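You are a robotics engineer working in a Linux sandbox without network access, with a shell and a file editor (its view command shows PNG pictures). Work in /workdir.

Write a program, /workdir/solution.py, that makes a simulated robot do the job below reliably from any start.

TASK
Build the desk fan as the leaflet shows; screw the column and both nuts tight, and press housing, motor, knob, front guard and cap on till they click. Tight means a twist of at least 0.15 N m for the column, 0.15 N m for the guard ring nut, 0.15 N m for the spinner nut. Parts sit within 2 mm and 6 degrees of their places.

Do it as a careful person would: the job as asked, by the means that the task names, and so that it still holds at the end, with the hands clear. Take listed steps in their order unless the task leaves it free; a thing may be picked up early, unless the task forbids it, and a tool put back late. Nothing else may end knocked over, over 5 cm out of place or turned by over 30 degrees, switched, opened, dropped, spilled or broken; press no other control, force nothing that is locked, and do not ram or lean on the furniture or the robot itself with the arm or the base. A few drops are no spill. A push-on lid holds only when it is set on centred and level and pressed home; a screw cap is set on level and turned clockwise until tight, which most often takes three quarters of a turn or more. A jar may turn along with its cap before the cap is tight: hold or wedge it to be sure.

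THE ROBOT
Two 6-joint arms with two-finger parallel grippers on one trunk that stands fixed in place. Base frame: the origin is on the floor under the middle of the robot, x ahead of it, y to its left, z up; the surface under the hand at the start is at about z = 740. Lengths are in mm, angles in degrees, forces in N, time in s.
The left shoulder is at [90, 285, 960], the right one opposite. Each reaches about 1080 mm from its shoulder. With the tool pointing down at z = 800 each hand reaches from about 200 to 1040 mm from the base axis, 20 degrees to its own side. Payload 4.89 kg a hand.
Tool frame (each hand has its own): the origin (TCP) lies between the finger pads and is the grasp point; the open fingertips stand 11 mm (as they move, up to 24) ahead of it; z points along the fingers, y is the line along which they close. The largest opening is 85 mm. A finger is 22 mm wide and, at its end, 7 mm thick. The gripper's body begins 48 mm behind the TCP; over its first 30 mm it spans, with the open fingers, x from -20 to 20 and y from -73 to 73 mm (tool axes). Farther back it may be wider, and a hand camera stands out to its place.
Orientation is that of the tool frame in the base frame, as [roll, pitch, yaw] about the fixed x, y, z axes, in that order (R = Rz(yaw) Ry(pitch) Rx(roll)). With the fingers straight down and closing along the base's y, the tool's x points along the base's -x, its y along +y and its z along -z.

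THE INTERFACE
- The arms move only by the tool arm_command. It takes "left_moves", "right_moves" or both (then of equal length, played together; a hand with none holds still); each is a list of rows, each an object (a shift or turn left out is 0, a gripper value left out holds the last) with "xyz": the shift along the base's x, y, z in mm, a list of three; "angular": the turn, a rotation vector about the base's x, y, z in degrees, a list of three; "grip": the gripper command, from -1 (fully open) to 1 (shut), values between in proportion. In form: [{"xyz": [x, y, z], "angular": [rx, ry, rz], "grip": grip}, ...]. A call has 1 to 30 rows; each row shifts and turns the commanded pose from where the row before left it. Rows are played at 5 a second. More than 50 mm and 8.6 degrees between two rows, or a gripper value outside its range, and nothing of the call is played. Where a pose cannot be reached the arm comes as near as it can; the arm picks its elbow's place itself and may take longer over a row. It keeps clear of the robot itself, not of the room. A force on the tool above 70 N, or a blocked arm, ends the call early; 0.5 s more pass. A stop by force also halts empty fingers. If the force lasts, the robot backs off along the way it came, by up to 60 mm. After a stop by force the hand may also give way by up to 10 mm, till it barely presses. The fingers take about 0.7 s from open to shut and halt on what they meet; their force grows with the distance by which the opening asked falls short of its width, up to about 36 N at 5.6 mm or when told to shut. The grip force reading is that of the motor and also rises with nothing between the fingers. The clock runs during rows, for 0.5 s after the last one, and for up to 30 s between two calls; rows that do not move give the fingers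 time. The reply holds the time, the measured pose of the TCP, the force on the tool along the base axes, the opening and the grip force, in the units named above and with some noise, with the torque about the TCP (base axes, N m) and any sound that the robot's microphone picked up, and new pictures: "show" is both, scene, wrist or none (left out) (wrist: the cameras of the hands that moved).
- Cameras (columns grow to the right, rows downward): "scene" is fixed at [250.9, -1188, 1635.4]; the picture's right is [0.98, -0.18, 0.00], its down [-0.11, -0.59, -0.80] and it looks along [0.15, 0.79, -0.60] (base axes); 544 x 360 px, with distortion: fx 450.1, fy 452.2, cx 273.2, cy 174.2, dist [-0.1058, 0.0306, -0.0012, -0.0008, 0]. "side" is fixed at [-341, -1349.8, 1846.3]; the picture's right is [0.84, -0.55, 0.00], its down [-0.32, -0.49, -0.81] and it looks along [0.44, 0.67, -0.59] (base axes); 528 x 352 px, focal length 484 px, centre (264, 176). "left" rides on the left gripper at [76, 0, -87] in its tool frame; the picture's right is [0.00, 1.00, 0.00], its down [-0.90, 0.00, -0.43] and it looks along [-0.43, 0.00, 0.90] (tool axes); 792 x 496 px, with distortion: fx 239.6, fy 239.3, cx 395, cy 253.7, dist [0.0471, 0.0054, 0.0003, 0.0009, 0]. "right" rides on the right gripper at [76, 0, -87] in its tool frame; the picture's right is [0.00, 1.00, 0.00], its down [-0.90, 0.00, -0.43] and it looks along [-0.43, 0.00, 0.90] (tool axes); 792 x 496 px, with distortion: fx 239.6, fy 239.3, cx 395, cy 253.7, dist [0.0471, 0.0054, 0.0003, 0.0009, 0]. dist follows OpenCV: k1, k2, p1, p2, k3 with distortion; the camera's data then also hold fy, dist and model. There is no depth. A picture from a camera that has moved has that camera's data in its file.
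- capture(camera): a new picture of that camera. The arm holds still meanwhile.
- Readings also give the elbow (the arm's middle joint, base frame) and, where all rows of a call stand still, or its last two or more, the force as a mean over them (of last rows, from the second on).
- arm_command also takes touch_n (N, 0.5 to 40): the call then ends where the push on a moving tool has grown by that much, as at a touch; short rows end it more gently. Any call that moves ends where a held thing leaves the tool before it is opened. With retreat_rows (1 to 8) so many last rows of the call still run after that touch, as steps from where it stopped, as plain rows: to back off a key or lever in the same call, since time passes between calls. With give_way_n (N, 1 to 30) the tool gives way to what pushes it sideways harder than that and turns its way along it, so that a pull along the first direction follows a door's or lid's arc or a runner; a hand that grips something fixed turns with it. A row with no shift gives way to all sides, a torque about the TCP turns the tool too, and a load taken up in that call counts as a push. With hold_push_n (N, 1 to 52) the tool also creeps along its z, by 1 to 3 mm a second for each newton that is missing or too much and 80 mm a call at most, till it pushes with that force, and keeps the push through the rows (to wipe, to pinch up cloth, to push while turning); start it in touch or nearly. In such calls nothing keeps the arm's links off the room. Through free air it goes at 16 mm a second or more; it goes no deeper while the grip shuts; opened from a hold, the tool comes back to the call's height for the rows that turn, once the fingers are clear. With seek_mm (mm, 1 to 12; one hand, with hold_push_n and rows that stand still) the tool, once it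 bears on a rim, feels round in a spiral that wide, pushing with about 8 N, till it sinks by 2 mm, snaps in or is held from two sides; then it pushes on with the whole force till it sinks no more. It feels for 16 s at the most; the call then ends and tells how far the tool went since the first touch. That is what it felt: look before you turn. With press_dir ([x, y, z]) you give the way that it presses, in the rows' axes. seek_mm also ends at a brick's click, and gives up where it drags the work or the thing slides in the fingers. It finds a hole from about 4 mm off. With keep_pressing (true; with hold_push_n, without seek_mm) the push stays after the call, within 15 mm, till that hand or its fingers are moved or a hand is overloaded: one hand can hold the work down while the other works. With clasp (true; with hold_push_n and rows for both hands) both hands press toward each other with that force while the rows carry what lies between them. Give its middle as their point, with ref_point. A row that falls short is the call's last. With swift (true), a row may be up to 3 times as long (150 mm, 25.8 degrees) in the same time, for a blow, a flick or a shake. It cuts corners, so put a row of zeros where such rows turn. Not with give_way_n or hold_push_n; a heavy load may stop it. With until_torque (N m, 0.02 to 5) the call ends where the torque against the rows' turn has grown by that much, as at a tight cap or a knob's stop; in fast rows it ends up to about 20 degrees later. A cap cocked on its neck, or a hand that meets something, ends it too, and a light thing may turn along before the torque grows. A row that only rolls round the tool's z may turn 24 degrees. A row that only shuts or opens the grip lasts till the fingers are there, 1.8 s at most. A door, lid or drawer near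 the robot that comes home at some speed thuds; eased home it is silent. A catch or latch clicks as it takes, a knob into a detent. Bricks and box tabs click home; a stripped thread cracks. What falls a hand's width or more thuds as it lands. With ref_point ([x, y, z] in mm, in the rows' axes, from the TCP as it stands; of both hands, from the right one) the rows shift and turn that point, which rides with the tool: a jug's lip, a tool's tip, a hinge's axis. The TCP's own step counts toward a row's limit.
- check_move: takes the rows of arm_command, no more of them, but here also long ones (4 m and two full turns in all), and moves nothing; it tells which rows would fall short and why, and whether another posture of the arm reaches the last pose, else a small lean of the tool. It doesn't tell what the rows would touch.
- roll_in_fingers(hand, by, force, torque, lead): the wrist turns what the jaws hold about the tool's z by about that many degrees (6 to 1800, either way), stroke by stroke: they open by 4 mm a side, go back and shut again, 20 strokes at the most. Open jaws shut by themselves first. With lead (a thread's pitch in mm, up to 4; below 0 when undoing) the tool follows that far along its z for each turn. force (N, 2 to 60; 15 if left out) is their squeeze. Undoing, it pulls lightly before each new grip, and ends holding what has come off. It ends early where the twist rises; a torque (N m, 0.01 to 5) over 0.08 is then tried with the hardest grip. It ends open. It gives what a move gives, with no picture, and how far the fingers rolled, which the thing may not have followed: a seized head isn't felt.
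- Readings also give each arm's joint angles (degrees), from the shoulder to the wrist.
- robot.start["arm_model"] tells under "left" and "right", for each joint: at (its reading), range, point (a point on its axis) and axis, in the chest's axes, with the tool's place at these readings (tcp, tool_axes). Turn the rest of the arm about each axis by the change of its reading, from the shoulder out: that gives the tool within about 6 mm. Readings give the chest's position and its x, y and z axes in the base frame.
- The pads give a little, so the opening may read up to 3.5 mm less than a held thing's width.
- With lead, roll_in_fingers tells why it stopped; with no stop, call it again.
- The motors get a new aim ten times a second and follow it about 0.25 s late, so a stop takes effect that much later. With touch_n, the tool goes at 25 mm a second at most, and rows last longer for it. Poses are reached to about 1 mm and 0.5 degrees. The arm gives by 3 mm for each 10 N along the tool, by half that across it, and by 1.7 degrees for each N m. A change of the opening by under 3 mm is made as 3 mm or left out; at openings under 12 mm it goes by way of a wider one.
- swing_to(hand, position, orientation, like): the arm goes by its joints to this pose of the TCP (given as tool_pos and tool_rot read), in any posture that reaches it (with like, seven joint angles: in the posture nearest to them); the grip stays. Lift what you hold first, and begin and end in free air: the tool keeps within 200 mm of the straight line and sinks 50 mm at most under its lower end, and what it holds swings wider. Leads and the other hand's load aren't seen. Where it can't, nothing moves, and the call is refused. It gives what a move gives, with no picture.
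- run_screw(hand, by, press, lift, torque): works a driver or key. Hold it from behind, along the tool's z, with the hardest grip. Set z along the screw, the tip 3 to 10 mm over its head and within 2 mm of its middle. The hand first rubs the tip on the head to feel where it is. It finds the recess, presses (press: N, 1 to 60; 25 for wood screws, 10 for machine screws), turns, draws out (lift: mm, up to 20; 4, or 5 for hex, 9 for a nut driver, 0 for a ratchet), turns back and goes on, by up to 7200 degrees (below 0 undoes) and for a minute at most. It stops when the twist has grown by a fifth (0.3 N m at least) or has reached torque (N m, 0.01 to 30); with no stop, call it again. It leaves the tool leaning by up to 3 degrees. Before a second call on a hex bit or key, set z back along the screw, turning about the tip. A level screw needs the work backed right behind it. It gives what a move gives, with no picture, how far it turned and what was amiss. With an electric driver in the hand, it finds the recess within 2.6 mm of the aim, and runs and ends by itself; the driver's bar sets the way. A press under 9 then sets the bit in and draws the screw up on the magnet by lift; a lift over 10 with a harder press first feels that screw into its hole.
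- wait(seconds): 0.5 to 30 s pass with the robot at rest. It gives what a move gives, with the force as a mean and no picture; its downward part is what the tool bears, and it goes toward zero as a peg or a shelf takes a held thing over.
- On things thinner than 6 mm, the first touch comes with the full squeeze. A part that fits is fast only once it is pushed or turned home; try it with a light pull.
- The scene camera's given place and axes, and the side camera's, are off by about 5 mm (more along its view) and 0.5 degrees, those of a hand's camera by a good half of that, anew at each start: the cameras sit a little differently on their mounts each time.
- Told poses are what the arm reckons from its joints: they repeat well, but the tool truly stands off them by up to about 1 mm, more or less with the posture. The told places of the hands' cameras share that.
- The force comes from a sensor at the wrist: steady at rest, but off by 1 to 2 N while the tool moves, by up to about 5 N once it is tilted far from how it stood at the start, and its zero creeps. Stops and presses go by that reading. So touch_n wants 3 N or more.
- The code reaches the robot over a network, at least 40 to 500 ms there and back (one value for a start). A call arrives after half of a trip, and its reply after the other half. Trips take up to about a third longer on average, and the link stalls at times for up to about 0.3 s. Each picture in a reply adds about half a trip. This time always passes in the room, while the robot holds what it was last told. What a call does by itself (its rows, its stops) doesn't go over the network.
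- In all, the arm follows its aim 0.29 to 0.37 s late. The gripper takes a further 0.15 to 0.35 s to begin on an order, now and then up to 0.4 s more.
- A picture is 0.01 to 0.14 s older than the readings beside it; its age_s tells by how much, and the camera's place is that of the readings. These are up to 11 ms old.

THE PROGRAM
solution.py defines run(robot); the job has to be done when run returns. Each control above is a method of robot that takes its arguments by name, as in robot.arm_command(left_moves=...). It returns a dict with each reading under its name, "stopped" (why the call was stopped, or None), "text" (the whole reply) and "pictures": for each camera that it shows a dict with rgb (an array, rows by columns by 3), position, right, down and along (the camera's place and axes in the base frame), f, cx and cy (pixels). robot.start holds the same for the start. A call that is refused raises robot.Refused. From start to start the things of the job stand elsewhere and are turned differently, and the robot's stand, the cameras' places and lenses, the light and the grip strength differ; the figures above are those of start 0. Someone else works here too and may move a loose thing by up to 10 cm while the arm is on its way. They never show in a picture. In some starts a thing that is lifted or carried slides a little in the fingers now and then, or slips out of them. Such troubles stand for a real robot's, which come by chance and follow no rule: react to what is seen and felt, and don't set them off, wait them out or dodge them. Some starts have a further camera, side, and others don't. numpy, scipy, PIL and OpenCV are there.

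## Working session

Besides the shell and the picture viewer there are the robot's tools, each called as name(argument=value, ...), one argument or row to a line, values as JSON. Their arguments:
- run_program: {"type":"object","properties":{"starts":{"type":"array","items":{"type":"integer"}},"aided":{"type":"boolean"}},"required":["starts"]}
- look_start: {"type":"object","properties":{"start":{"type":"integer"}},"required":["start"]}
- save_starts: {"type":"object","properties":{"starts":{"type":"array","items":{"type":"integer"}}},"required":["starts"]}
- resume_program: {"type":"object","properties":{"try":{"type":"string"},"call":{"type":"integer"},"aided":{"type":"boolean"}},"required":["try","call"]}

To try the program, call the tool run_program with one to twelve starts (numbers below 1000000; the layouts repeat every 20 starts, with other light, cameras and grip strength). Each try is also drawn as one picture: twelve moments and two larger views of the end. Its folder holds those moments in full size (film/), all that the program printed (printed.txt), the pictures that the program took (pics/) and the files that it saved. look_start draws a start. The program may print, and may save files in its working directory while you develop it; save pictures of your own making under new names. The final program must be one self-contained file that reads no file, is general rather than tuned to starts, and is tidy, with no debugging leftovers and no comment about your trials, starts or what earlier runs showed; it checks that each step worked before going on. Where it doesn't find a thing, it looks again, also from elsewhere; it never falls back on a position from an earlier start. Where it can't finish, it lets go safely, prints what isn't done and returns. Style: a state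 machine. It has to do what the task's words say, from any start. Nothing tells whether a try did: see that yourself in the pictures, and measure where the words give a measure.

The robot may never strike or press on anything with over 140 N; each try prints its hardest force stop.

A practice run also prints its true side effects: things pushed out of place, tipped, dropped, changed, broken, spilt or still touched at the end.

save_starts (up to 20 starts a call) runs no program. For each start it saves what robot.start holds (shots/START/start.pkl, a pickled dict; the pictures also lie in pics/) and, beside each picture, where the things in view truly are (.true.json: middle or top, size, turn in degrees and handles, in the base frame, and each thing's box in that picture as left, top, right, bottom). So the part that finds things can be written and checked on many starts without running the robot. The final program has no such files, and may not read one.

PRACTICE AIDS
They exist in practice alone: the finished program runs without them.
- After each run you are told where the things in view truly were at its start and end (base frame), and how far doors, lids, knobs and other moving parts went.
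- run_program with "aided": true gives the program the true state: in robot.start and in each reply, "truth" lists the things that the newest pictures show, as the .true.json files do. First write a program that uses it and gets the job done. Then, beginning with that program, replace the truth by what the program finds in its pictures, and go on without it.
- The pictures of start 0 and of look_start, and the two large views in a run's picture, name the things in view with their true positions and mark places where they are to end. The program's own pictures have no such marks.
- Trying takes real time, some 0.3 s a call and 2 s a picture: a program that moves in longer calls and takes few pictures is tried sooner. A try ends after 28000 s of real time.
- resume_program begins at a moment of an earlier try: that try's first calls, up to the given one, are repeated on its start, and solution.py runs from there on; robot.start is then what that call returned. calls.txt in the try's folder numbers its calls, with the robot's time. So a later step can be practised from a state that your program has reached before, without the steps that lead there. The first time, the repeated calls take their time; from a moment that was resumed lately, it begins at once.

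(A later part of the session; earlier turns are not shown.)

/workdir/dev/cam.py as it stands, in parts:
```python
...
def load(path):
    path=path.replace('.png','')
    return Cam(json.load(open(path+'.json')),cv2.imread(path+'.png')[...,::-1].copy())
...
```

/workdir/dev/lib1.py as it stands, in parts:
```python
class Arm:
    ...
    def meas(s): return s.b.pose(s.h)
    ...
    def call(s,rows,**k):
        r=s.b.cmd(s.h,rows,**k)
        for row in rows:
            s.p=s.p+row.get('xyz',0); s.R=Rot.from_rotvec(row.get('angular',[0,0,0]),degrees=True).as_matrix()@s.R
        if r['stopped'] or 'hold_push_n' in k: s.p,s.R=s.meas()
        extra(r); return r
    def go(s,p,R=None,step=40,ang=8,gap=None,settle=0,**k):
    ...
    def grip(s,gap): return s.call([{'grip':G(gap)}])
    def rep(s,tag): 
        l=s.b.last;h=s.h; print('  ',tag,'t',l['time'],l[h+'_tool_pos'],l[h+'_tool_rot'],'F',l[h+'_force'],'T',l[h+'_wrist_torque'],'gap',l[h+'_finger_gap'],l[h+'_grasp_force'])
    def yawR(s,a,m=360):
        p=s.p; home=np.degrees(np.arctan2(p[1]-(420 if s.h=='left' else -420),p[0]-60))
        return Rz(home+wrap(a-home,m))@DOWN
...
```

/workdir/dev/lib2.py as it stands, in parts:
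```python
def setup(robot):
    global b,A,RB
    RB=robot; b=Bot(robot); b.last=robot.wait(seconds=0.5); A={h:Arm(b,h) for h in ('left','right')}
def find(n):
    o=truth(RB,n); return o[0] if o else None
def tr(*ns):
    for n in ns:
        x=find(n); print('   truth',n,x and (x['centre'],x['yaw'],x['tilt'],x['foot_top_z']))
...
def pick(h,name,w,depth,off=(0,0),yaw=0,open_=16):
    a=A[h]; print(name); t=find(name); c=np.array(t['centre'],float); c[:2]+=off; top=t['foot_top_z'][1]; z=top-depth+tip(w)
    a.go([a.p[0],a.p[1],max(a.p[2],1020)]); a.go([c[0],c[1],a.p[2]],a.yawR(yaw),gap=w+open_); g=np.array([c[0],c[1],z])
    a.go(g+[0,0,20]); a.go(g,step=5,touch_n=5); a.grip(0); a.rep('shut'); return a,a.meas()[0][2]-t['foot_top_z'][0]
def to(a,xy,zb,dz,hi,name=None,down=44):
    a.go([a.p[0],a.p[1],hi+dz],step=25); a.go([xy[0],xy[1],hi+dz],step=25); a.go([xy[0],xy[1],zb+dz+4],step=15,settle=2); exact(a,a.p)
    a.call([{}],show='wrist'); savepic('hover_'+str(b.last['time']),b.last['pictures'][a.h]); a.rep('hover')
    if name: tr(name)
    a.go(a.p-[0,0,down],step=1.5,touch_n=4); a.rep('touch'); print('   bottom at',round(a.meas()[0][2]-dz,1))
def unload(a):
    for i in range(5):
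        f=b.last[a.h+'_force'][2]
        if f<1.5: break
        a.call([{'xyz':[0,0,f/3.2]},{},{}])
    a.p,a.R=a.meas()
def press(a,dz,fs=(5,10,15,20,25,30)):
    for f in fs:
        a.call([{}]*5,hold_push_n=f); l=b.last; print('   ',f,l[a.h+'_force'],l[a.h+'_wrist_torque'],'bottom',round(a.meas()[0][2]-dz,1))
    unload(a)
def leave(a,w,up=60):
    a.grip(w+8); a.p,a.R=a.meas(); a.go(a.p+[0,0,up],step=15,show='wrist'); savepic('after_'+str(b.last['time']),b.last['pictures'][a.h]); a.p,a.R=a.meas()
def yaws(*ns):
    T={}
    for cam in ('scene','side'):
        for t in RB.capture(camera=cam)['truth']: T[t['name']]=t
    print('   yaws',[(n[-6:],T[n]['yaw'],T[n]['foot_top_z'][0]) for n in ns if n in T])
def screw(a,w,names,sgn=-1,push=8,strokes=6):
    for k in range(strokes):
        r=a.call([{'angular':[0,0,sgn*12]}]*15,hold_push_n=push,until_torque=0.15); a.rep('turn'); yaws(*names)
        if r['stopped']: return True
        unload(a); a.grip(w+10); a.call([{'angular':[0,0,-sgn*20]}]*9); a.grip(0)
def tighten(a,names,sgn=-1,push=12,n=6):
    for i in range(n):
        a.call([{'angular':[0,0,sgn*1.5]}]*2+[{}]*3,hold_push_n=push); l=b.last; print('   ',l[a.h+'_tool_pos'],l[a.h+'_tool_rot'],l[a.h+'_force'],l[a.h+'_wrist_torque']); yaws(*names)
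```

View /workdir/pics/a.png

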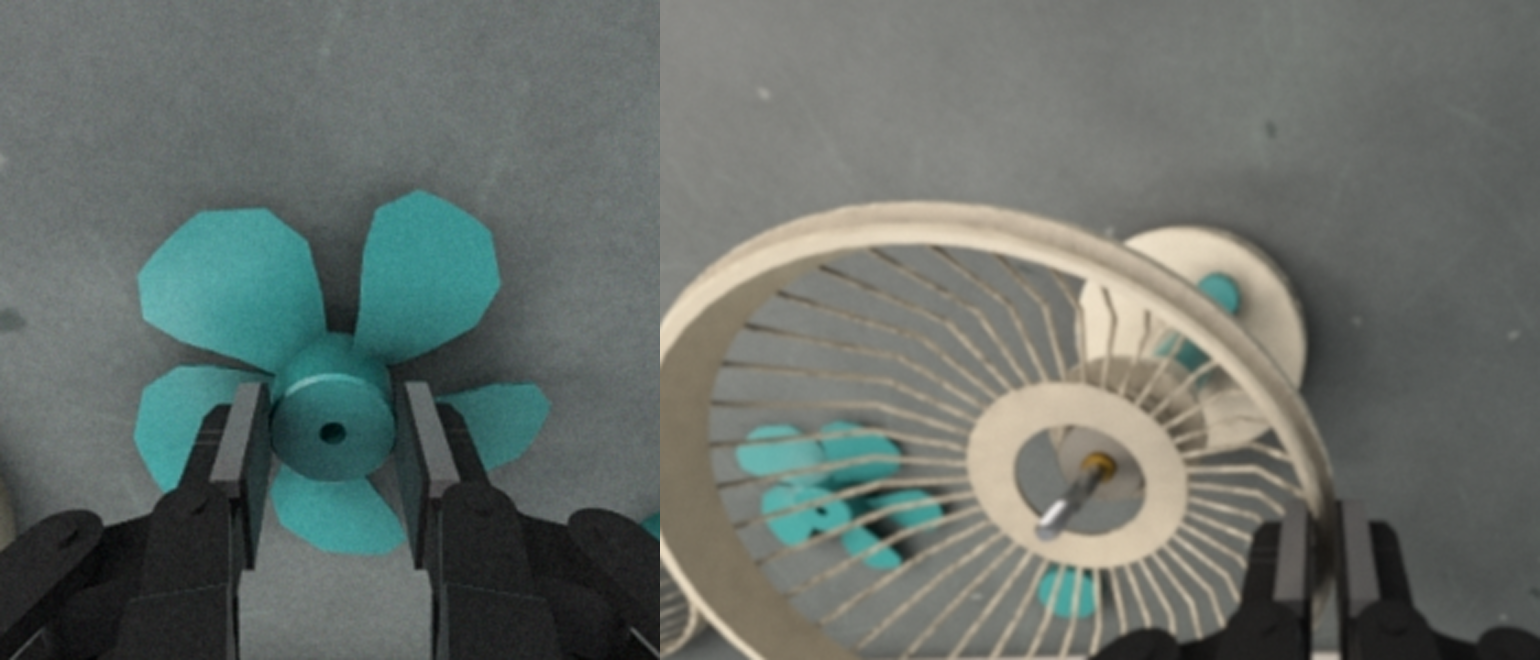

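View /tmp/leaf.png

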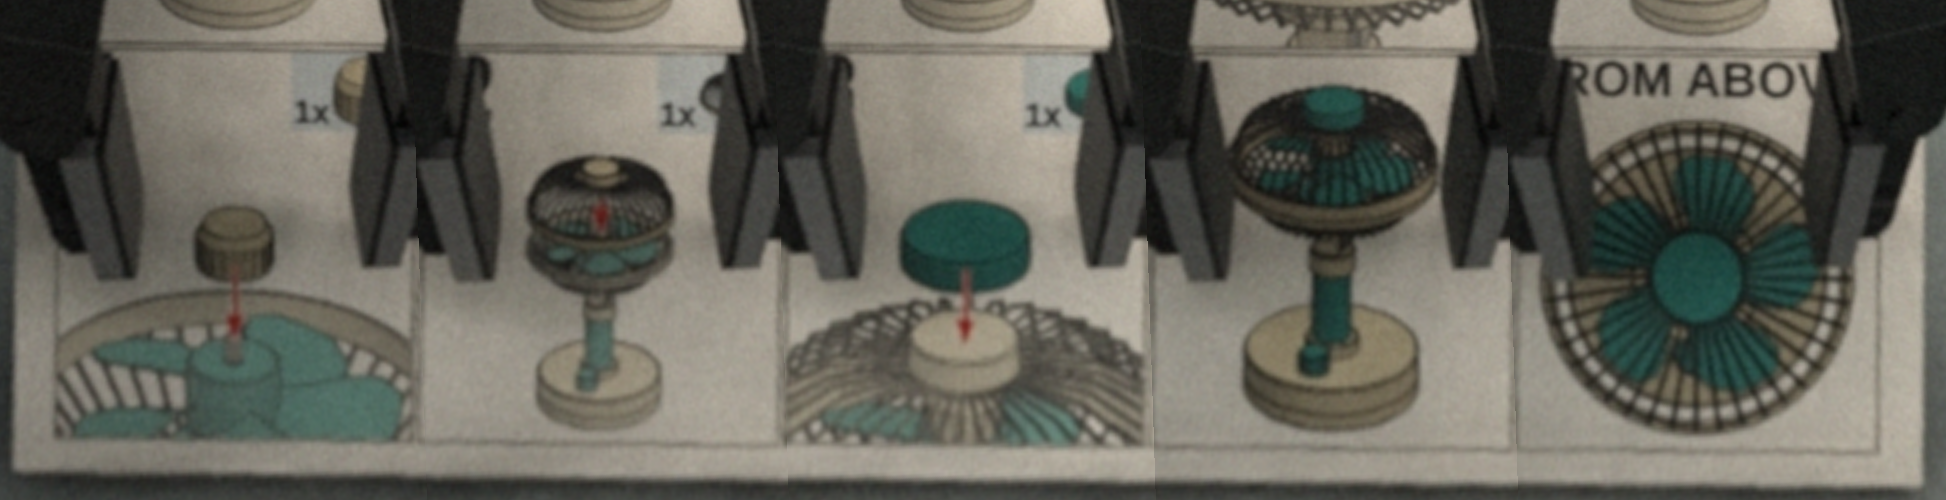

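```bash
cd /workdir; cat > dev/e13.py <<'E'
def run(robot):
    setup(robot); C=np.array([597.4,52.4]); a=A['right']
    N=('spinner nut','propeller','desk fan motor','column','desk fan base')
    dz=801.4-759
    to(a,C,948,dz,965,'propeller'); tr('propeller')
    if a.meas()[0][2]-dz>935:
        a.call([{}]*3,hold_push_n=8,seek_mm=4); a.rep('seek'); print('   bottom at',round(a.meas()[0][2]-dz,1)); tr('propeller','desk fan base')
    press(a,dz,(5,10,15)); leave(a,32); tr('propeller','desk fan base')
    a,dz=pick('right','spinner nut',26,12); to(a,C,948,dz,965,'spinner nut'); tr('spinner nut')
    press(a,dz,(5,8)); tr('spinner nut')
    for i in range(3):
        a.call([{'angular':[0,0,-12]}]*5,hold_push_n=8); a.rep('turn'); yaws(*N)
E
cat dev/lib0.py dev/lib1.py dev/lib2.py dev/e13.py > solution.py; tail -1 runs/013_start12/calls.txt
```

```text
327 634.5 s capture
```

resume_program(
  try="013_start12",
  call=327,
  aided=true,
)

```text
start 12: the program ran to its end; ended at 712 s after 52 calls; force stops 0; side effects: df spinner is still touched; picture: runs/014_start12/film.png
truly, at the start (base frame, mm): desk fan base middle [598.0, 48.0, 769.0], turned -3.0 degrees; ballast weight middle [570.0, 209.0, 751.0], turned 95.0 degrees; ballast weight middle [517.0, 308.0, 751.0], turned -73.0 degrees; battery pack middle [621.0, 343.0, 751.0], turned -75.0 degrees; speed switch middle [494.0, 79.0, 759.0], turned 150.0 degrees; base cover middle [762.0, 143.0, 755.0], turned -168.0 degrees; rear guard middle [758.0, 357.0, 760.0], turned -103.0 degrees; propeller middle [702.0, -192.0, 752.0], turned 138.0 degrees; column middle [513.0, 376.0, 773.0], turned -111.0 degrees; speed knob middle [693.0, -1.0, 747.0], turned -102.0 degrees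; motor housing middle [538.0, -150.0, 770.0], turned 95.0 degrees; desk fan motor middle [534.0, -255.0, 778.0], turned -109.0 degrees; guard ring nut middle [540.0, -337.0, 746.0], turned -74.0 degrees; spinner nut middle [459.0, -270.0, 749.0], turned -99.0 degrees; front guard middle [761.0, -381.0, 767.0], turned -107.0 degrees; hub cap middle [786.0, -62.0, 747.0], turned 60.0 degrees
truly, at the end (base frame, mm): desk fan base middle [598.0, 52.0, 769.0], turned -119.0 degrees; ballast weight middle [560.0, 358.0, 751.0], turned -75.0 degrees; base cover middle [598.0, 52.0, 769.0], turned -119.0 degrees; rear guard middle [598.0, 53.0, 904.0], turned -109.0 degrees; propeller middle [596.0, 52.0, 925.0], turned 139.0 degrees; column middle [598.0, 52.0, 817.0], turned 108.0 degrees; speed knob middle [566.0, 69.0, 782.0], turned 142.0 degrees; motor housing middle [598.0, 52.0, 869.0], turned 88.0 degrees; desk fan motor middle [598.0, 52.0, 910.0], turned -114.0 degrees; guard ring nut middle [598.0, 52.0, 893.0], turned -114.0 degrees; spinner nut middle [598.0, 52.0, 951.0], turned 116.0 degrees; front guard middle [761.0, -381.0, 767.0], turned -107.0 degrees; hub cap middle [786.0, -62.0, 747.0], turned 60.0 degrees; desk fan leaflet middle [950.0, -37.0, 873.0], turned -90.0 degrees
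truly, parts that move: white spares box left front ear turns from 90 (shut) to 0 (open) degrees: -0 at the start, -0 to -0 on the way, -0 at the end
er ([598.0, 52.0, 958.0], 138.0, 0, [946.0, 970.0])
      >> the right tool went since the first touch: [-0.1, 0.7, -0.6]
   seek t 666.4 [597.1, 53.4, 954.6] [-179.8, 0.0, 179.3] F [-2.7, -1.0, 8.9] T [-0.11, -0.13, 0.0] gap 32.0 31.2
   bottom at 912.2
   truth propeller ([597.0, 52.0, 925.0], 138.0, 1, [912.0, 938.0])
   truth desk fan base ([599.0, 53.0, 769.0], -118.0, 0, [740.0, 798.0])
    5 [-1.6, -0.7, 4.9] [0.03, -0.11, 0.0] bottom 912.2
    10 [-1.7, -1.2, 8.8] [0.0, -0.07, 0.01] bottom 912.1
    15 [-2.6, -1.5, 14.7] [-0.03, -0.06, 0.0] bottom 912.1
   truth propeller ([597.0, 52.0, 925.0], 139.0, 1, [912.0, 938.0])
   truth desk fan base ([599.0, 53.0, 769.0], -118.0, 0, [740.0, 798.0])
spinner nut
   shut t 687.2 [459.7, -269.6, 770.2] [-179.6, -0.3, 179.8] F [-0.7, -0.6, 0.7] T [0.1, -0.1, 0.01] gap 25.5 32.2
   hover t 698.9 [597.0, 51.6, 982.5] [-179.6, -0.3, 179.8] F [-0.6, -0.5, 0.4] T [0.08, -0.07, 0.0] gap 25.5 32.0
   truth spinner nut ([596.0, 51.0, 961.0], -99.0, 0, [952.0, 970.0])
      >> stopped in row 5 (right hand): the force on the tool changed by as much as was asked; the commanded pose now lies on the row's line, as far along as the tool got
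   touch t 700.7 [596.9, 51.5, 978.1] [-179.6, -0.3, 179.8] F [-0.7, 0.1, 1.7] T [0.01, -0.11, 0.02] gap 25.5 31.9
   bottom at 947.9
   truth spinner nut ([596.0, 51.0, 957.0], -99.0, 0, [948.0, 966.0])
    5 [-0.7, 0.0, 4.8] [0.0, -0.08, 0.01] bottom 947.8
    8 [-1.3, -0.6, 8.7] [0.0, -0.06, 0.01] bottom 947.8
   truth spinner nut ([596.0, 51.0, 957.0], -99.0, 0, [948.0, 966.0])
   turn t 708.6 [597.2, 52.2, 972.9] [-179.7, -0.2, 120.1] F [0.8, -0.6, -0.6] T [0.05, -0.12, 0.03] gap 25.5 32.1
   yaws [('er nut', -159.0, 942.0), ('peller', 139.0, 912.0), (' motor', -114.0, 872.0), ('column', 108.0, 784.0), ('n base', -119.0, 740.0)]
   turn t 710.5 [597.0, 52.2, 972.5] [-179.7, -0.3, 59.9] F [1.4, -0.3, 5.7] T [0.17, 0.08, 0.03] gap 25.5 31.8
   yaws [('er nut', 141.0, 942.0), ('peller', 139.0, 912.0), (' motor', -114.0, 872.0), ('column', 108.0, 784.0), ('n base', -119.0, 740.0)]
      >> right hand out of reach, approached as far as the arm can: row 3 (row 3: joint 6 at its end (1 is at the shoulder); short by 0.0 mm and 11.0 degrees)
   turn t 712.1 [597.2, 51.8, 972.4] [-179.4, -0.5, 35.1] F [-1.2, -0.1, 7.2] T [0.18, 0.07, 0.04] gap 25.5 31.5
   yaws [('er nut', 116.0, 942.0), ('peller', 139.0, 912.0), (' motor', -114.0, 872.0), ('column', 108.0, 784.0), ('n base', -119.0, 740.0)]
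```

```bash
cd /workdir; cat runs/014_start12/printed.txt | cut -c1-200 | head -22; tail -1 runs/014_start12/calls.txt
```

```text
   hover t 644.3 [597.4, 52.2, 994.6] [179.9, 0.0, -179.7] F [-0.8, -0.6, 0.7] T [0.09, -0.11, 0.01] gap 32.0 32.1
   truth propeller ([598.0, 51.0, 964.0], 138.0, 0, [953.0, 976.0])
      >> stopped in row 8 (right hand): the force on the tool changed by as much as was asked; the commanded pose now lies on the row's line, as far along as the tool got
   touch t 646.6 [597.4, 52.7, 987.6] [179.9, 0.0, -179.7] F [-1.6, -0.4, 1.0] T [0.05, -0.06, -0.01] gap 32.0 31.4
   bottom at 945.2
   truth propeller ([598.0, 52.0, 958.0], 138.0, 0, [946.0, 970.0])
      >> the right tool went since the first touch: [-0.1, 0.7, -0.6]
   seek t 666.4 [597.1, 53.4, 954.6] [-179.8, 0.0, 179.3] F [-2.7, -1.0, 8.9] T [-0.11, -0.13, 0.0] gap 32.0 31.2
   bottom at 912.2
   truth propeller ([597.0, 52.0, 925.0], 138.0, 1, [912.0, 938.0])
   truth desk fan base ([599.0, 53.0, 769.0], -118.0, 0, [740.0, 798.0])
    5 [-1.6, -0.7, 4.9] [0.03, -0.11, 0.0] bottom 912.2
    10 [-1.7, -1.2, 8.8] [0.0, -0.07, 0.01] bottom 912.1
    15 [-2.6, -1.5, 14.7] [-0.03, -0.06, 0.0] bottom 912.1
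   truth propeller ([597.0, 52.0, 925.0], 139.0, 1, [912.0, 938.0])
   truth desk fan base ([599.0, 53.0, 769.0], -118.0, 0, [740.0, 798.0])
spinner nut
   shut t 687.2 [459.7, -269.6, 770.2] [-179.6, -0.3, 179.8] F [-0.7, -0.6, 0.7] T [0.1, -0.1, 0.01] gap 25.5 32.2
   hover t 698.9 [597.0, 51.6, 982.5] [-179.6, -0.3, 179.8] F [-0.6, -0.5, 0.4] T [0.08, -0.07, 0.0] gap 25.5 32.0
   truth spinner nut ([596.0, 51.0, 961.0], -99.0, 0, [952.0, 970.0])
      >> stopped in row 5 (right hand): the force on the tool changed by as much as was asked; the commanded pose now lies on the row's line, as far along as the tool got
   touch t 700.7 [596.9, 51.5, 978.1] [-179.6, -0.3, 179.8] F [-0.7, 0.1, 1.7] T [0.01, -0.11, 0.02] gap 25.5 31.9
379 712.2 s capture
```

```bash
cd /workdir; python3 - <<'E'
import pickle,numpy as np
s=pickle.load(open('shots/12/start.pkl','rb'))
print(s.keys()); m=s['arm_model']; print(m.keys())
for h in ('left','right'):
    print(h,{k:v for k,v in m[h].items() if k!='joints'})
    for j in m[h].get('joints',[]): print(j)
E
cat > dev/e14.py <<'E'
def run(robot):
    setup(robot); C=np.array([597.6,52.4]); a=A['right']
    N=('spinner nut','propeller','desk fan motor','column','desk fan base')
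    unload(a); a.grip(36); a.call([{'angular':[0,0,20]}]*12); a.grip(0); print(b.last['right_joint angles'])
    screw(a,26,N,strokes=10); tighten(a,N)
    unload(a); leave(a,26,60); yaws(*N)
    a.go(a.p,a.yawR(0))
    a,dz=pick('right','front guard',38,7); to(a,C,925,dz,985,'front guard'); tr('front guard')
    press(a,dz); leave(a,38); tr('front guard','desk fan base')
    a,dz=pick('right','hub cap',44,7); t=find('front guard'); to(a,C,t['foot_top_z'][1],dz,990,'hub cap'); tr('hub cap')
    press(a,dz); leave(a,44); tr('hub cap','front guard','desk fan base')
E
cat dev/lib0.py dev/lib1.py dev/lib2.py dev/e14.py > solution.py
```

```text
dict_keys(['stopped', 'text', 'time', 'left_tool_pos', 'left_tool_rot', 'left_force', 'left_wrist_torque', 'left_finger_gap', 'left_grasp_force', 'left_joint angles', 'left_elbow', 'right_tool_pos', 'right_tool_rot', 'right_force', 'right_wrist_torque', 'right_finger_gap', 'right_grasp_force', 'right_joint angles', 'right_elbow', 'chest position', 'chest axes', 'pictures', 'arm_model'])
dict_keys(['left', 'right'])
left {'at': [-10.23, 14.52, 0.0, 82.75, 97.23, 90.0, -10.25], 'range': [[-170.0, 170.0], [-95.0, 112.0], [0.0, 0.0], [2.0, 164.0], [-66.0, 273.0], [-170.0, 170.0], [-175.0, 175.0]], 'point': [[60.0, 420.0, 0.0], [84.5, 284.2, 0.0], [84.5, 284.2, 0.0], [166.1, 432.0, 411.4], [548.8, 501.1, 361.9], [571.3, 376.1, 361.9], [669.7, 393.9, 261.8]], 'axis': [[0.0, 0.0, -1.0], [-0.1777, 0.9841, 0.0], [0.0, 0.0, 0.0], [-0.1777, 0.9841, 0.0], [0.1777, -0.9841, 0.0], [0.9841, 0.1777, -0.0007], [0.0007, 0.0001, 1.0]], 'slides': [False, False, False, False, False, False, False], 'tcp': [669.6, 393.9, 119.7], 'tool_axes': [[-1.0, 0.0003, 0.0007], [0.0003, 1.0, -0.0001], [-0.0007, -0.0001, -1.0]]}
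right {'at': [0.7, 19.81, 0.0, 82.71, 102.53, 89.98, 0.71], 'range': [[-170.0, 170.0], [-95.0, 112.0], [0.0, 0.0], [2.0, 164.0], [-66.0, 273.0], [-170.0, 170.0], [-175.0, 175.0]], 'point': [[60.0, -420.0, 0.0], [58.3, -282.0, 0.0], [58.3, -282.0, 0.0], [203.9, -411.2, 399.8], [586.6, -406.6, 314.9], [585.1, -279.6, 314.9], [685.1, -278.4, 214.9]], 'axis': [[0.0, 0.0, 1.0], [-0.0122, 0.9999, 0.0], [0.0, 0.0, 0.0], [-0.0122, 0.9999, 0.0], [0.0122, -0.9999, 0.0], [-0.9999, -0.0122, -0.0003], [0.0003, 0.0003, -1.0]], 'slides': [False, False, False, False, False, False, False], 'tcp': [685.1, -278.3, 72.9], 'tool_axes': [[-1.0, 0.0003, -0.0003], [0.0003, 1.0, 0.0003], [0.0003, 0.0003, -1.0]]}
```

resume_program(
  try="014_start12",
  call=379,
  aided=true,
)

```text
start 12: the program ran to its end; ended at 945 s after 172 calls; force stops 0; side effects: none; picture: runs/015_start12/film.png
truly, at the start (base frame, mm): desk fan base middle [598.0, 48.0, 769.0], turned -3.0 degrees; ballast weight middle [570.0, 209.0, 751.0], turned 95.0 degrees; ballast weight middle [517.0, 308.0, 751.0], turned -73.0 degrees; battery pack middle [621.0, 343.0, 751.0], turned -75.0 degrees; speed switch middle [494.0, 79.0, 759.0], turned 150.0 degrees; base cover middle [762.0, 143.0, 755.0], turned -168.0 degrees; rear guard middle [758.0, 357.0, 760.0], turned -103.0 degrees; propeller middle [702.0, -192.0, 752.0], turned 138.0 degrees; column middle [513.0, 376.0, 773.0], turned -111.0 degrees; speed knob middle [693.0, -1.0, 747.0], turned -102.0 degrees; motor housing middle [538.0, -150.0, 770.0], turned 95.0 degrees; desk fan motor middle [534.0, -255.0, 778.0], turned -109.0 degrees; guard ring nut middle [540.0, -337.0, 746.0], turned -74.0 degrees; spinner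 nut middle [459.0, -270.0, 749.0], turned -99.0 degrees; front guard middle [761.0, -381.0, 767.0], turned -107.0 degrees; hub cap middle [786.0, -62.0, 747.0], turned 60.0 degrees
truly, at the end (base frame, mm): desk fan base middle [598.0, 52.0, 769.0], turned -119.0 degrees; ballast weight middle [560.0, 358.0, 751.0], turned -75.0 degrees; base cover middle [597.0, 51.0, 769.0], turned -119.0 degrees; rear guard middle [598.0, 52.0, 904.0], turned -109.0 degrees; propeller middle [596.0, 51.0, 925.0], turned 141.0 degrees; column middle [598.0, 52.0, 817.0], turned 108.0 degrees; speed knob middle [566.0, 69.0, 782.0], turned 141.0 degrees; motor housing middle [598.0, 52.0, 869.0], turned 88.0 degrees; desk fan motor middle [598.0, 52.0, 910.0], turned -114.0 degrees; guard ring nut middle [598.0, 52.0, 893.0], turned -114.0 degrees; spinner nut middle [598.0, 52.0, 946.0], turned 98.0 degrees; front guard middle [598.0, 52.0, 945.0], turned -107.0 degrees; hub cap middle [598.0, 52.0, 970.0], turned 60.0 degrees; desk fan leaflet middle [950.0, -37.0, 873.0], turned -90.0 degrees
truly, parts that move: white spares box left front ear turns from 90 (shut) to 0 (open) degrees: -0 at the start, -0 to -0 on the way, -0 at the end; white spares box left back ear turns from 90 (shut) to 0 (open) degrees: 0 at the start, 0 to 0 on the way, 0 at the end
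, 784.0), ('n base', -119.0, 740.0)]
front guard
   shut t 872.5 [761.5, -381.8, 810.1] [-179.7, -0.1, 179.9] F [-0.2, -1.0, 1.5] T [0.17, -0.02, 0.01] gap 37.7 31.9
   hover t 885.8 [596.9, 51.8, 998.4] [179.9, -0.2, 179.8] F [-0.5, -0.5, 0.5] T [0.08, -0.07, 0.01] gap 37.7 32.3
   truth front guard ([597.0, 52.0, 955.0], -107.0, 0, [928.0, 983.0])
      >> stopped in row 9 (right hand): the force on the tool changed by as much as was asked; the commanded pose now lies on the row's line, as far along as the tool got
   touch t 888.4 [597.1, 52.1, 989.4] [-179.9, -0.2, 179.8] F [-0.3, -0.3, 2.5] T [0.01, -0.06, 0.01] gap 37.7 32.0
   bottom at 919.3
   truth front guard ([597.0, 52.0, 946.0], -107.0, 0, [919.0, 974.0])
    5 [-0.5, -0.6, 4.1] [0.03, -0.08, 0.01] bottom 919.2
    10 [-0.8, -0.8, 9.8] [-0.05, -0.03, 0.01] bottom 919.1
    15 [-1.2, -1.3, 14.0] [-0.04, 0.01, 0.01] bottom 919.0
    20 [-0.6, -1.1, 19.3] [-0.07, -0.06, 0.02] bottom 919.0
      >> heard: snap
    25 [-2.9, -1.5, 25.0] [-0.1, -0.04, 0.0] bottom 918.0
    30 [-1.3, 0.3, 30.8] [0.02, 0.01, -0.02] bottom 917.9
   truth front guard ([597.0, 53.0, 945.0], -107.0, 0, [918.0, 972.0])
   truth desk fan base ([597.0, 52.0, 769.0], -119.0, 0, [740.0, 798.0])
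hub cap
   shut t 914.4 [786.1, -62.6, 768.8] [-179.8, -0.1, -179.8] F [-0.7, -0.9, 3.8] T [0.09, -0.06, 0.01] gap 44.5 31.3
   hover t 925.4 [597.7, 51.8, 1005.4] [-179.9, -0.1, -179.8] F [-0.4, -0.3, 0.7] T [0.06, -0.03, 0.02] gap 44.5 30.8
   truth hub cap ([598.0, 51.0, 983.0], 60.0, 0, [976.0, 989.0])
      >> stopped in row 7 (right hand): the force on the tool changed by as much as was asked; the commanded pose now lies on the row's line, as far along as the tool got
   touch t 927.6 [597.7, 52.2, 999.0] [-179.9, -0.1, -179.8] F [-0.7, -0.1, 0.7] T [0.1, -0.09, 0.0] gap 44.5 30.9
   bottom at 970.2
   truth hub cap ([597.0, 52.0, 977.0], 60.0, 0, [970.0, 983.0])
    5 [-0.5, 0.0, 0.9] [0.06, -0.07, 0.01] bottom 966.1
    10 [-1.2, -1.5, 10.2] [0.15, -0.04, 0.01] bottom 964.3
      >> heard: snap
    15 [-2.9, -0.2, 15.0] [0.06, 0.04, 0.01] bottom 963.5
    20 [-3.9, -0.2, 19.0] [0.06, 0.0, 0.01] bottom 963.5
    25 [-4.0, -1.2, 25.1] [0.03, 0.08, 0.01] bottom 963.4
    30 [-2.6, -0.7, 28.2] [-0.05, 0.04, 0.02] bottom 963.4
   truth hub cap ([598.0, 52.0, 970.0], 60.0, 0, [963.0, 976.0])
   truth front guard ([598.0, 52.0, 945.0], -107.0, 0, [918.0, 972.0])
   truth desk fan base ([598.0, 52.0, 769.0], -119.0, 0, [740.0, 798.0])
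```

```bash
cd /workdir; cat runs/015_start12/printed.txt | cut -c1-200 | head -42; tail -1 runs/015_start12/calls.txt
```

```text
[30.6, 31.9, 0.0, 73.9, 106.0, 90.1, -64.1]
   turn t 725.6 [597.2, 52.4, 971.7] [179.9, -0.5, 95.0] F [0.8, 2.0, 8.0] T [0.06, -0.09, 0.03] gap 25.5 31.6
   yaws [('er nut', -64.0, 941.0), ('peller', 139.0, 912.0), (' motor', -114.0, 872.0), ('column', 108.0, 784.0), ('n base', -119.0, 740.0)]
   turn t 737.2 [597.3, 52.0, 971.0] [-180.0, -0.3, 94.9] F [0.5, 0.4, 8.8] T [0.15, -0.08, 0.03] gap 25.5 31.5
   yaws [('er nut', 116.0, 941.0), ('peller', 140.0, 912.0), (' motor', -114.0, 872.0), ('column', 108.0, 784.0), ('n base', -119.0, 740.0)]
   turn t 749.1 [597.2, 52.3, 970.7] [180.0, -0.5, 94.9] F [0.7, 1.5, 8.5] T [0.07, -0.03, 0.02] gap 25.8 31.5
   yaws [('er nut', -64.0, 940.0), ('peller', 140.0, 912.0), (' motor', -114.0, 872.0), ('column', 108.0, 784.0), ('n base', -119.0, 740.0)]
   turn t 761.1 [597.1, 52.2, 970.8] [179.9, -0.4, 94.7] F [1.3, -0.3, 6.8] T [0.05, -0.06, 0.03] gap 25.8 32.0
   yaws [('er nut', 116.0, 940.0), ('peller', 140.0, 912.0), (' motor', -114.0, 872.0), ('column', 108.0, 784.0), ('n base', -119.0, 740.0)]
   turn t 773.0 [597.4, 52.3, 970.2] [-179.9, -0.4, 94.7] F [-0.7, 0.9, 6.9] T [0.11, -0.19, 0.03] gap 25.8 32.1
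   yaws [('er nut', -64.0, 939.0), ('peller', 140.0, 912.0), (' motor', -114.0, 872.0), ('column', 108.0, 784.0), ('n base', -119.0, 740.0)]
   turn t 784.7 [597.3, 52.2, 969.7] [-180.0, -0.5, 94.9] F [-0.7, 1.1, 8.1] T [0.07, -0.17, 0.02] gap 25.8 31.7
   yaws [('er nut', 116.0, 939.0), ('peller', 140.0, 912.0), (' motor', -114.0, 872.0), ('column', 108.0, 784.0), ('n base', -119.0, 740.0)]
   turn t 796.4 [597.4, 52.5, 968.8] [-179.6, 0.0, 94.9] F [-1.3, -1.5, 7.4] T [0.08, -0.03, 0.03] gap 25.8 31.7
   yaws [('er nut', -64.0, 938.0), ('peller', 140.0, 912.0), (' motor', -114.0, 872.0), ('column', 108.0, 784.0), ('n base', -119.0, 740.0)]
   turn t 808.5 [597.1, 52.1, 968.6] [-180.0, -0.1, 94.8] F [0.4, -0.8, 7.2] T [0.1, -0.12, 0.02] gap 25.8 31.9
   yaws [('er nut', 116.0, 938.0), ('peller', 140.0, 912.0), (' motor', -114.0, 872.0), ('column', 108.0, 784.0), ('n base', -119.0, 740.0)]
   turn t 819.9 [597.5, 52.5, 968.4] [-179.7, 0.0, 94.7] F [-0.9, -0.8, 6.6] T [0.04, 0.02, 0.01] gap 25.8 31.4
   yaws [('er nut', -64.0, 937.0), ('peller', 140.0, 912.0), (' motor', -114.0, 872.0), ('column', 108.0, 784.0), ('n base', -119.0, 740.0)]
   turn t 831.6 [597.6, 52.1, 968.0] [-179.8, -0.1, 94.7] F [-0.3, -1.1, 8.6] T [0.09, -0.08, 0.02] gap 25.8 32.0
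   yaws [('er nut', 116.0, 937.0), ('peller', 140.0, 912.0), (' motor', -114.0, 872.0), ('column', 108.0, 784.0), ('n base', -119.0, 740.0)]
    [597.4, 52.4, 968.2] [-179.8, 0.0, -88.3] [-1.9, -1.6, 13.0] [0.03, 0.07, 0.03]
   yaws [('er nut', 113.0, 937.0), ('peller', 140.0, 912.0), (' motor', -114.0, 872.0), ('column', 108.0, 784.0), ('n base', -119.0, 740.0)]
    [597.4, 52.5, 968.2] [-179.7, -0.2, -91.2] [-1.6, -1.1, 10.9] [0.05, 0.08, 0.02]
   yaws [('er nut', 110.0, 937.0), ('peller', 140.0, 912.0), (' motor', -114.0, 872.0), ('column', 108.0, 784.0), ('n base', -119.0, 740.0)]
    [597.5, 52.4, 968.2] [-179.7, 0.0, -94.1] [-1.3, -1.1, 12.9] [0.04, 0.16, 0.02]
   yaws [('er nut', 107.0, 937.0), ('peller', 140.0, 912.0), (' motor', -114.0, 872.0), ('column', 108.0, 784.0), ('n base', -119.0, 740.0)]
    [597.5, 52.3, 968.2] [-179.7, 0.1, -97.2] [-1.1, -0.9, 12.6] [0.02, 0.09, 0.03]
   yaws [('er nut', 104.0, 937.0), ('peller', 140.0, 912.0), (' motor', -114.0, 872.0), ('column', 108.0, 784.0), ('n base', -119.0, 740.0)]
    [597.3, 52.0, 968.2] [-179.7, 0.3, -100.3] [-0.4, 0.7, 10.4] [0.11, -0.09, 0.02]
   yaws [('er nut', 101.0, 937.0), ('peller', 140.0, 912.0), (' motor', -114.0, 872.0), ('column', 108.0, 784.0), ('n base', -119.0, 740.0)]
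    [597.2, 52.4, 968.1] [-179.5, 0.1, -103.2] [-1.2, -1.5, 13.1] [0.14, 0.09, 0.02]
   yaws [('er nut', 98.0, 937.0), ('peller', 140.0, 912.0), (' motor', -114.0, 872.0), ('column', 108.0, 784.0), ('n base', -119.0, 740.0)]
   yaws [('er nut', 98.0, 937.0), ('peller', 140.0, 912.0), (' motor', -114.0, 872.0), ('column', 108.0, 784.0), ('n base', -119.0, 740.0)]
front guard
   shut t 872.5 [761.5, -381.8, 810.1] [-179.7, -0.1, 179.9] F [-0.2, -1.0, 1.5] T [0.17, -0.02, 0.01] gap 37.7 31.9
   hover t 885.8 [596.9, 51.8, 998.4] [179.9, -0.2, 179.8] F [-0.5, -0.5, 0.5] T [0.08, -0.07, 0.01] gap 37.7 32.3
   truth front guard ([597.0, 52.0, 955.0], -107.0, 0, [928.0, 983.0])
      >> stopped in row 9 (right hand): the force on the tool changed by as much as was asked; the commanded pose now lies on the row's line, as far along as the tool got
   touch t 888.4 [597.1, 52.1, 989.4] [-179.9, -0.2, 179.8] F [-0.3, -0.3, 2.5] T [0.01, -0.06, 0.01] gap 37.7 32.0
   bottom at 919.3
   truth front guard ([597.0, 52.0, 946.0], -107.0, 0, [919.0, 974.0])
551 945.2 s capture
```

```bash
cd /workdir; awk '$2>830 && $2<860' runs/015_start12/calls.txt | tr '\n' ';'; cat > dev/e15.py <<'E'
def run(robot):
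    setup(robot); a=A['right']
    N=('spinner nut','propeller','desk fan motor','column','desk fan base')
    for k in range(14):
        r=a.call([{'angular':[0,0,-5]}]*6+[{}]*2,hold_push_n=10); l=b.last; print(l['right_joint angles'][6],l['right_tool_pos'],l['right_force'],l['right_wrist_torque']); yaws(*N)
        if l['right_wrist_torque'][2]>0.15: break
        if l['right_joint angles'][6]>130: unload(a); a.grip(36); a.call([{'angular':[0,0,20]}]*14); a.grip(0)
    tighten(a,N,n=8)
    unload(a); leave(a,26,60); yaws(*N)
E
cat dev/lib0.py dev/lib1.py dev/lib2.py dev/e15.py > solution.py
```

```text
458 831.6 s arm_command;459 831.6 s capture;460 831.8 s capture;461 833.1 s arm_command;462 834.4 s arm_command;463 835.7 s arm_command;464 838.2 s arm_command;465 839.5 s arm_command;466 841.2 s arm_command;467 841.3 s capture;468 841.4 s capture;469 843.1 s arm_command;470 843.2 s capture;471 843.3 s capture;472 845.1 s arm_command;473 845.1 s capture;474 845.2 s capture;475 847.0 s arm_command;476 847.1 s capture;477 847.2 s capture;478 848.9 s arm_command;479 849.0 s capture;480 849.1 s capture;481 850.9 s arm_command;482 850.9 s capture;483 851.0 s capture;484 852.4 s arm_command;485 853.7 s arm_command;486 855.9 s arm_command;487 858.1 s arm_command;488 859.8 s arm_command;
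```

resume_program(
  try="015_start12",
  call=483,
  aided=true,
)

```text
start 12: the program ran to its end; ended at 914 s after 73 calls; force stops 0; side effects: none; picture: runs/016_start12/film.png
truly, at the start (base frame, mm): desk fan base middle [598.0, 48.0, 769.0], turned -3.0 degrees; ballast weight middle [570.0, 209.0, 751.0], turned 95.0 degrees; ballast weight middle [517.0, 308.0, 751.0], turned -73.0 degrees; battery pack middle [621.0, 343.0, 751.0], turned -75.0 degrees; speed switch middle [494.0, 79.0, 759.0], turned 150.0 degrees; base cover middle [762.0, 143.0, 755.0], turned -168.0 degrees; rear guard middle [758.0, 357.0, 760.0], turned -103.0 degrees; propeller middle [702.0, -192.0, 752.0], turned 138.0 degrees; column middle [513.0, 376.0, 773.0], turned -111.0 degrees; speed knob middle [693.0, -1.0, 747.0], turned -102.0 degrees; motor housing middle [538.0, -150.0, 770.0], turned 95.0 degrees; desk fan motor middle [534.0, -255.0, 778.0], turned -109.0 degrees; guard ring nut middle [540.0, -337.0, 746.0], turned -74.0 degrees; spinner nut middle [459.0, -270.0, 749.0], turned -99.0 degrees; front guard middle [761.0, -381.0, 767.0], turned -107.0 degrees; hub cap middle [786.0, -62.0, 747.0], turned 60.0 degrees
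truly, at the end (base frame, mm): desk fan base middle [598.0, 52.0, 769.0], turned -121.0 degrees; ballast weight middle [560.0, 358.0, 751.0], turned -75.0 degrees; base cover middle [597.0, 52.0, 769.0], turned -121.0 degrees; rear guard middle [598.0, 53.0, 904.0], turned -112.0 degrees; propeller middle [596.0, 52.0, 924.0], turned 116.0 degrees; column middle [598.0, 52.0, 817.0], turned 105.0 degrees; speed knob middle [566.0, 70.0, 782.0], turned 140.0 degrees; motor housing middle [598.0, 52.0, 869.0], turned 86.0 degrees; desk fan motor middle [598.0, 52.0, 910.0], turned -117.0 degrees; guard ring nut middle [598.0, 52.0, 893.0], turned -117.0 degrees; spinner nut middle [598.0, 52.0, 945.0], turned 132.0 degrees; front guard middle [761.0, -381.0, 767.0], turned -107.0 degrees; hub cap middle [786.0, -62.0, 747.0], turned 60.0 degrees; desk fan leaflet middle [950.0, -37.0, 873.0], turned -90.0 degrees
.06]
   yaws [('er nut', 168.0, 936.0), ('peller', 126.0, 912.0), (' motor', -115.0, 872.0), ('column', 107.0, 784.0), ('n base', -120.0, 740.0)]
3.7 [597.5, 52.1, 966.4] [-0.1, 0.4, 9.2] [0.09, -0.03, 0.09]
   yaws [('er nut', 143.0, 936.0), ('peller', 121.0, 912.0), (' motor', -115.0, 872.0), ('column', 107.0, 784.0), ('n base', -120.0, 740.0)]
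33.5 [597.5, 52.2, 964.5] [0.2, -1.1, 11.0] [0.11, -0.06, 0.17]
   yaws [('er nut', 135.0, 936.0), ('peller', 118.0, 912.0), (' motor', -116.0, 872.0), ('column', 106.0, 784.0), ('n base', -120.0, 740.0)]
    [597.6, 52.3, 964.2] [-179.8, 0.3, 174.0] [-1.9, -1.7, 13.2] [0.07, -0.05, 0.16]
   yaws [('er nut', 134.0, 936.0), ('peller', 117.0, 912.0), (' motor', -116.0, 872.0), ('column', 106.0, 784.0), ('n base', -120.0, 740.0)]
    [597.4, 52.2, 963.8] [-179.9, -0.1, 170.9] [-0.2, 0.8, 11.0] [0.13, -0.04, 0.11]
   yaws [('er nut', 134.0, 936.0), ('peller', 117.0, 912.0), (' motor', -116.0, 872.0), ('column', 106.0, 784.0), ('n base', -120.0, 740.0)]
    [597.4, 52.4, 963.5] [-180.0, -0.1, 167.9] [0.0, -0.6, 12.3] [0.08, -0.02, 0.11]
   yaws [('er nut', 134.0, 936.0), ('peller', 117.0, 912.0), (' motor', -116.0, 872.0), ('column', 106.0, 784.0), ('n base', -120.0, 740.0)]
    [597.3, 52.5, 963.2] [180.0, -0.1, 165.0] [-0.5, -1.3, 13.0] [0.16, -0.06, 0.11]
   yaws [('er nut', 134.0, 936.0), ('peller', 117.0, 912.0), (' motor', -116.0, 872.0), ('column', 106.0, 784.0), ('n base', -120.0, 740.0)]
    [597.3, 52.2, 962.9] [179.8, -0.1, 161.8] [-0.3, 0.1, 12.5] [0.17, -0.02, 0.13]
   yaws [('er nut', 134.0, 936.0), ('peller', 117.0, 912.0), (' motor', -116.0, 872.0), ('column', 106.0, 784.0), ('n base', -120.0, 740.0)]
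    [597.4, 52.2, 962.8] [180.0, 0.1, 159.2] [0.3, -1.1, 12.8] [0.07, -0.03, 0.14]
   yaws [('er nut', 134.0, 936.0), ('peller', 117.0, 912.0), (' motor', -116.0, 872.0), ('column', 106.0, 784.0), ('n base', -120.0, 740.0)]
    [597.6, 52.5, 962.6] [-179.9, -0.3, 156.0] [-0.9, -1.8, 11.6] [0.13, -0.03, 0.17]
   yaws [('er nut', 133.0, 936.0), ('peller', 117.0, 912.0), (' motor', -116.0, 872.0), ('column', 106.0, 784.0), ('n base', -121.0, 740.0)]
    [597.4, 52.1, 962.3] [179.8, -0.2, 153.0] [-1.0, -0.1, 11.1] [0.12, -0.11, 0.2]
   yaws [('er nut', 132.0, 936.0), ('peller', 116.0, 912.0), (' motor', -117.0, 872.0), ('column', 105.0, 784.0), ('n base', -121.0, 740.0)]
   yaws [('er nut', 132.0, 936.0), ('peller', 116.0, 912.0), (' motor', -117.0, 872.0), ('column', 105.0, 784.0), ('n base', -121.0, 740.0)]
```

```bash
cd /workdir; cat runs/016_start12/printed.txt | cut -c1-150 | head -24
```

```text
-16.2 [597.6, 52.4, 968.0] [-1.0, -0.8, 11.6] [0.0, -0.07, 0.02]
   yaws [('er nut', 68.0, 937.0), ('peller', 140.0, 912.0), (' motor', -115.0, 872.0), ('column', 107.0, 784.0), ('n base', -119.0, 740.0)]
13.6 [597.5, 52.4, 967.9] [-1.2, -1.4, 11.6] [0.18, -0.03, 0.03]
   yaws [('er nut', 39.0, 937.0), ('peller', 140.0, 912.0), (' motor', -115.0, 872.0), ('column', 107.0, 784.0), ('n base', -119.0, 740.0)]
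43.6 [597.6, 52.4, 967.8] [-1.0, -0.9, 11.4] [-0.03, 0.01, 0.03]
   yaws [('er nut', 9.0, 937.0), ('peller', 140.0, 912.0), (' motor', -115.0, 872.0), ('column', 107.0, 784.0), ('n base', -119.0, 740.0)]
73.8 [597.4, 52.4, 967.7] [-1.3, -1.3, 11.5] [0.03, -0.01, 0.02]
   yaws [('er nut', -22.0, 936.0), ('peller', 140.0, 912.0), (' motor', -115.0, 872.0), ('column', 107.0, 784.0), ('n base', -119.0, 740.0)]
103.7 [597.4, 52.3, 967.6] [-0.7, -1.2, 9.6] [0.07, 0.08, 0.03]
   yaws [('er nut', -52.0, 936.0), ('peller', 140.0, 912.0), (' motor', -115.0, 872.0), ('column', 107.0, 784.0), ('n base', -119.0, 740.0)]
133.7 [597.4, 52.5, 967.5] [0.7, -1.0, 11.0] [0.07, 0.06, 0.03]
   yaws [('er nut', -82.0, 936.0), ('peller', 140.0, 913.0), (' motor', -115.0, 872.0), ('column', 107.0, 784.0), ('n base', -119.0, 740.0)]
-116.4 [597.5, 52.4, 967.6] [-1.8, -0.2, 11.1] [0.11, 0.09, 0.04]
   yaws [('er nut', -112.0, 936.0), ('peller', 138.0, 913.0), (' motor', -115.0, 872.0), ('column', 107.0, 784.0), ('n base', -119.0, 740.0)]
-86.1 [597.5, 52.6, 967.5] [-1.4, -1.3, 11.2] [0.05, 0.12, 0.04]
   yaws [('er nut', -142.0, 936.0), ('peller', 134.0, 913.0), (' motor', -115.0, 872.0), ('column', 107.0, 784.0), ('n base', -119.0, 740.0)]
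-56.4 [597.3, 52.6, 967.3] [0.0, -0.6, 10.6] [0.1, -0.06, 0.04]
   yaws [('er nut', -170.0, 936.0), ('peller', 131.0, 912.0), (' motor', -115.0, 872.0), ('column', 107.0, 784.0), ('n base', -119.0, 740.0)]
-26.2 [597.2, 52.4, 966.8] [0.0, -0.8, 8.7] [0.12, -0.07, 0.06]
   yaws [('er nut', 168.0, 936.0), ('peller', 126.0, 912.0), (' motor', -115.0, 872.0), ('column', 107.0, 784.0), ('n base', -120.0, 740.0)]
3.7 [597.5, 52.1, 966.4] [-0.1, 0.4, 9.2] [0.09, -0.03, 0.09]
   yaws [('er nut', 143.0, 936.0), ('peller', 121.0, 912.0), (' motor', -115.0, 872.0), ('column', 107.0, 784.0), ('n base', -120.0, 740.0)]
33.5 [597.5, 52.2, 964.5] [0.2, -1.1, 11.0] [0.11, -0.06, 0.17]
   yaws [('er nut', 135.0, 936.0), ('peller', 118.0, 912.0), (' motor', -116.0, 872.0), ('column', 106.0, 784.0), ('n base', -120.0, 740.0)]
```

```bash
cd /workdir; tail -12 runs/016_start12/calls.txt | tr '\n' ';'; cat > dev/e16.py <<'E'
def run(robot):
    setup(robot); a=A['right']
    N=('spinner nut','desk fan motor','desk fan base')
    def st(tag):
        l=b.last; print(tag,l['right_joint angles'][6],l['right_tool_pos'][2],l['right_force'],l['right_wrist_torque'][2],l['right_finger_gap'],l['stopped'] and l['stopped'][:40]); yaws(*N)
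    a.go([597.5,52.4,968.5],step=10); a.call([{'angular':[0,0,20]}]*8); a.grip(0); st('grip')
    for push,sp,n in ((8,2,5),(8,2,5),(8,5,3),(8,5,3),(8,10,2),(5,5,3),(5,10,2),(3,5,3)):
        a.call([{}]*2+[{'angular':[0,0,-sp]}]*n,hold_push_n=push); st('push %d speed %d'%(push,sp))
    unload(a); a.grip(36); a.go([597.5,52.4,968.5],step=10); a.grip(0); st('regrip')
    a.call([{}]*3,hold_push_n=10)
    for i in range(10):
        a.call([{'angular':[0,0,1]}]*(1 if i<5 else 4),hold_push_n=10); st('undo')
E
cat dev/lib0.py dev/lib1.py dev/lib2.py dev/e16.py > solution.py
```

```text
545 906.0 s arm_command;546 906.0 s capture;547 906.2 s capture;548 907.9 s arm_command;549 908.0 s capture;550 908.1 s capture;551 909.4 s arm_command;552 910.7 s arm_command;553 912.0 s arm_command;554 913.5 s arm_command;555 913.7 s capture;556 913.8 s capture;
```

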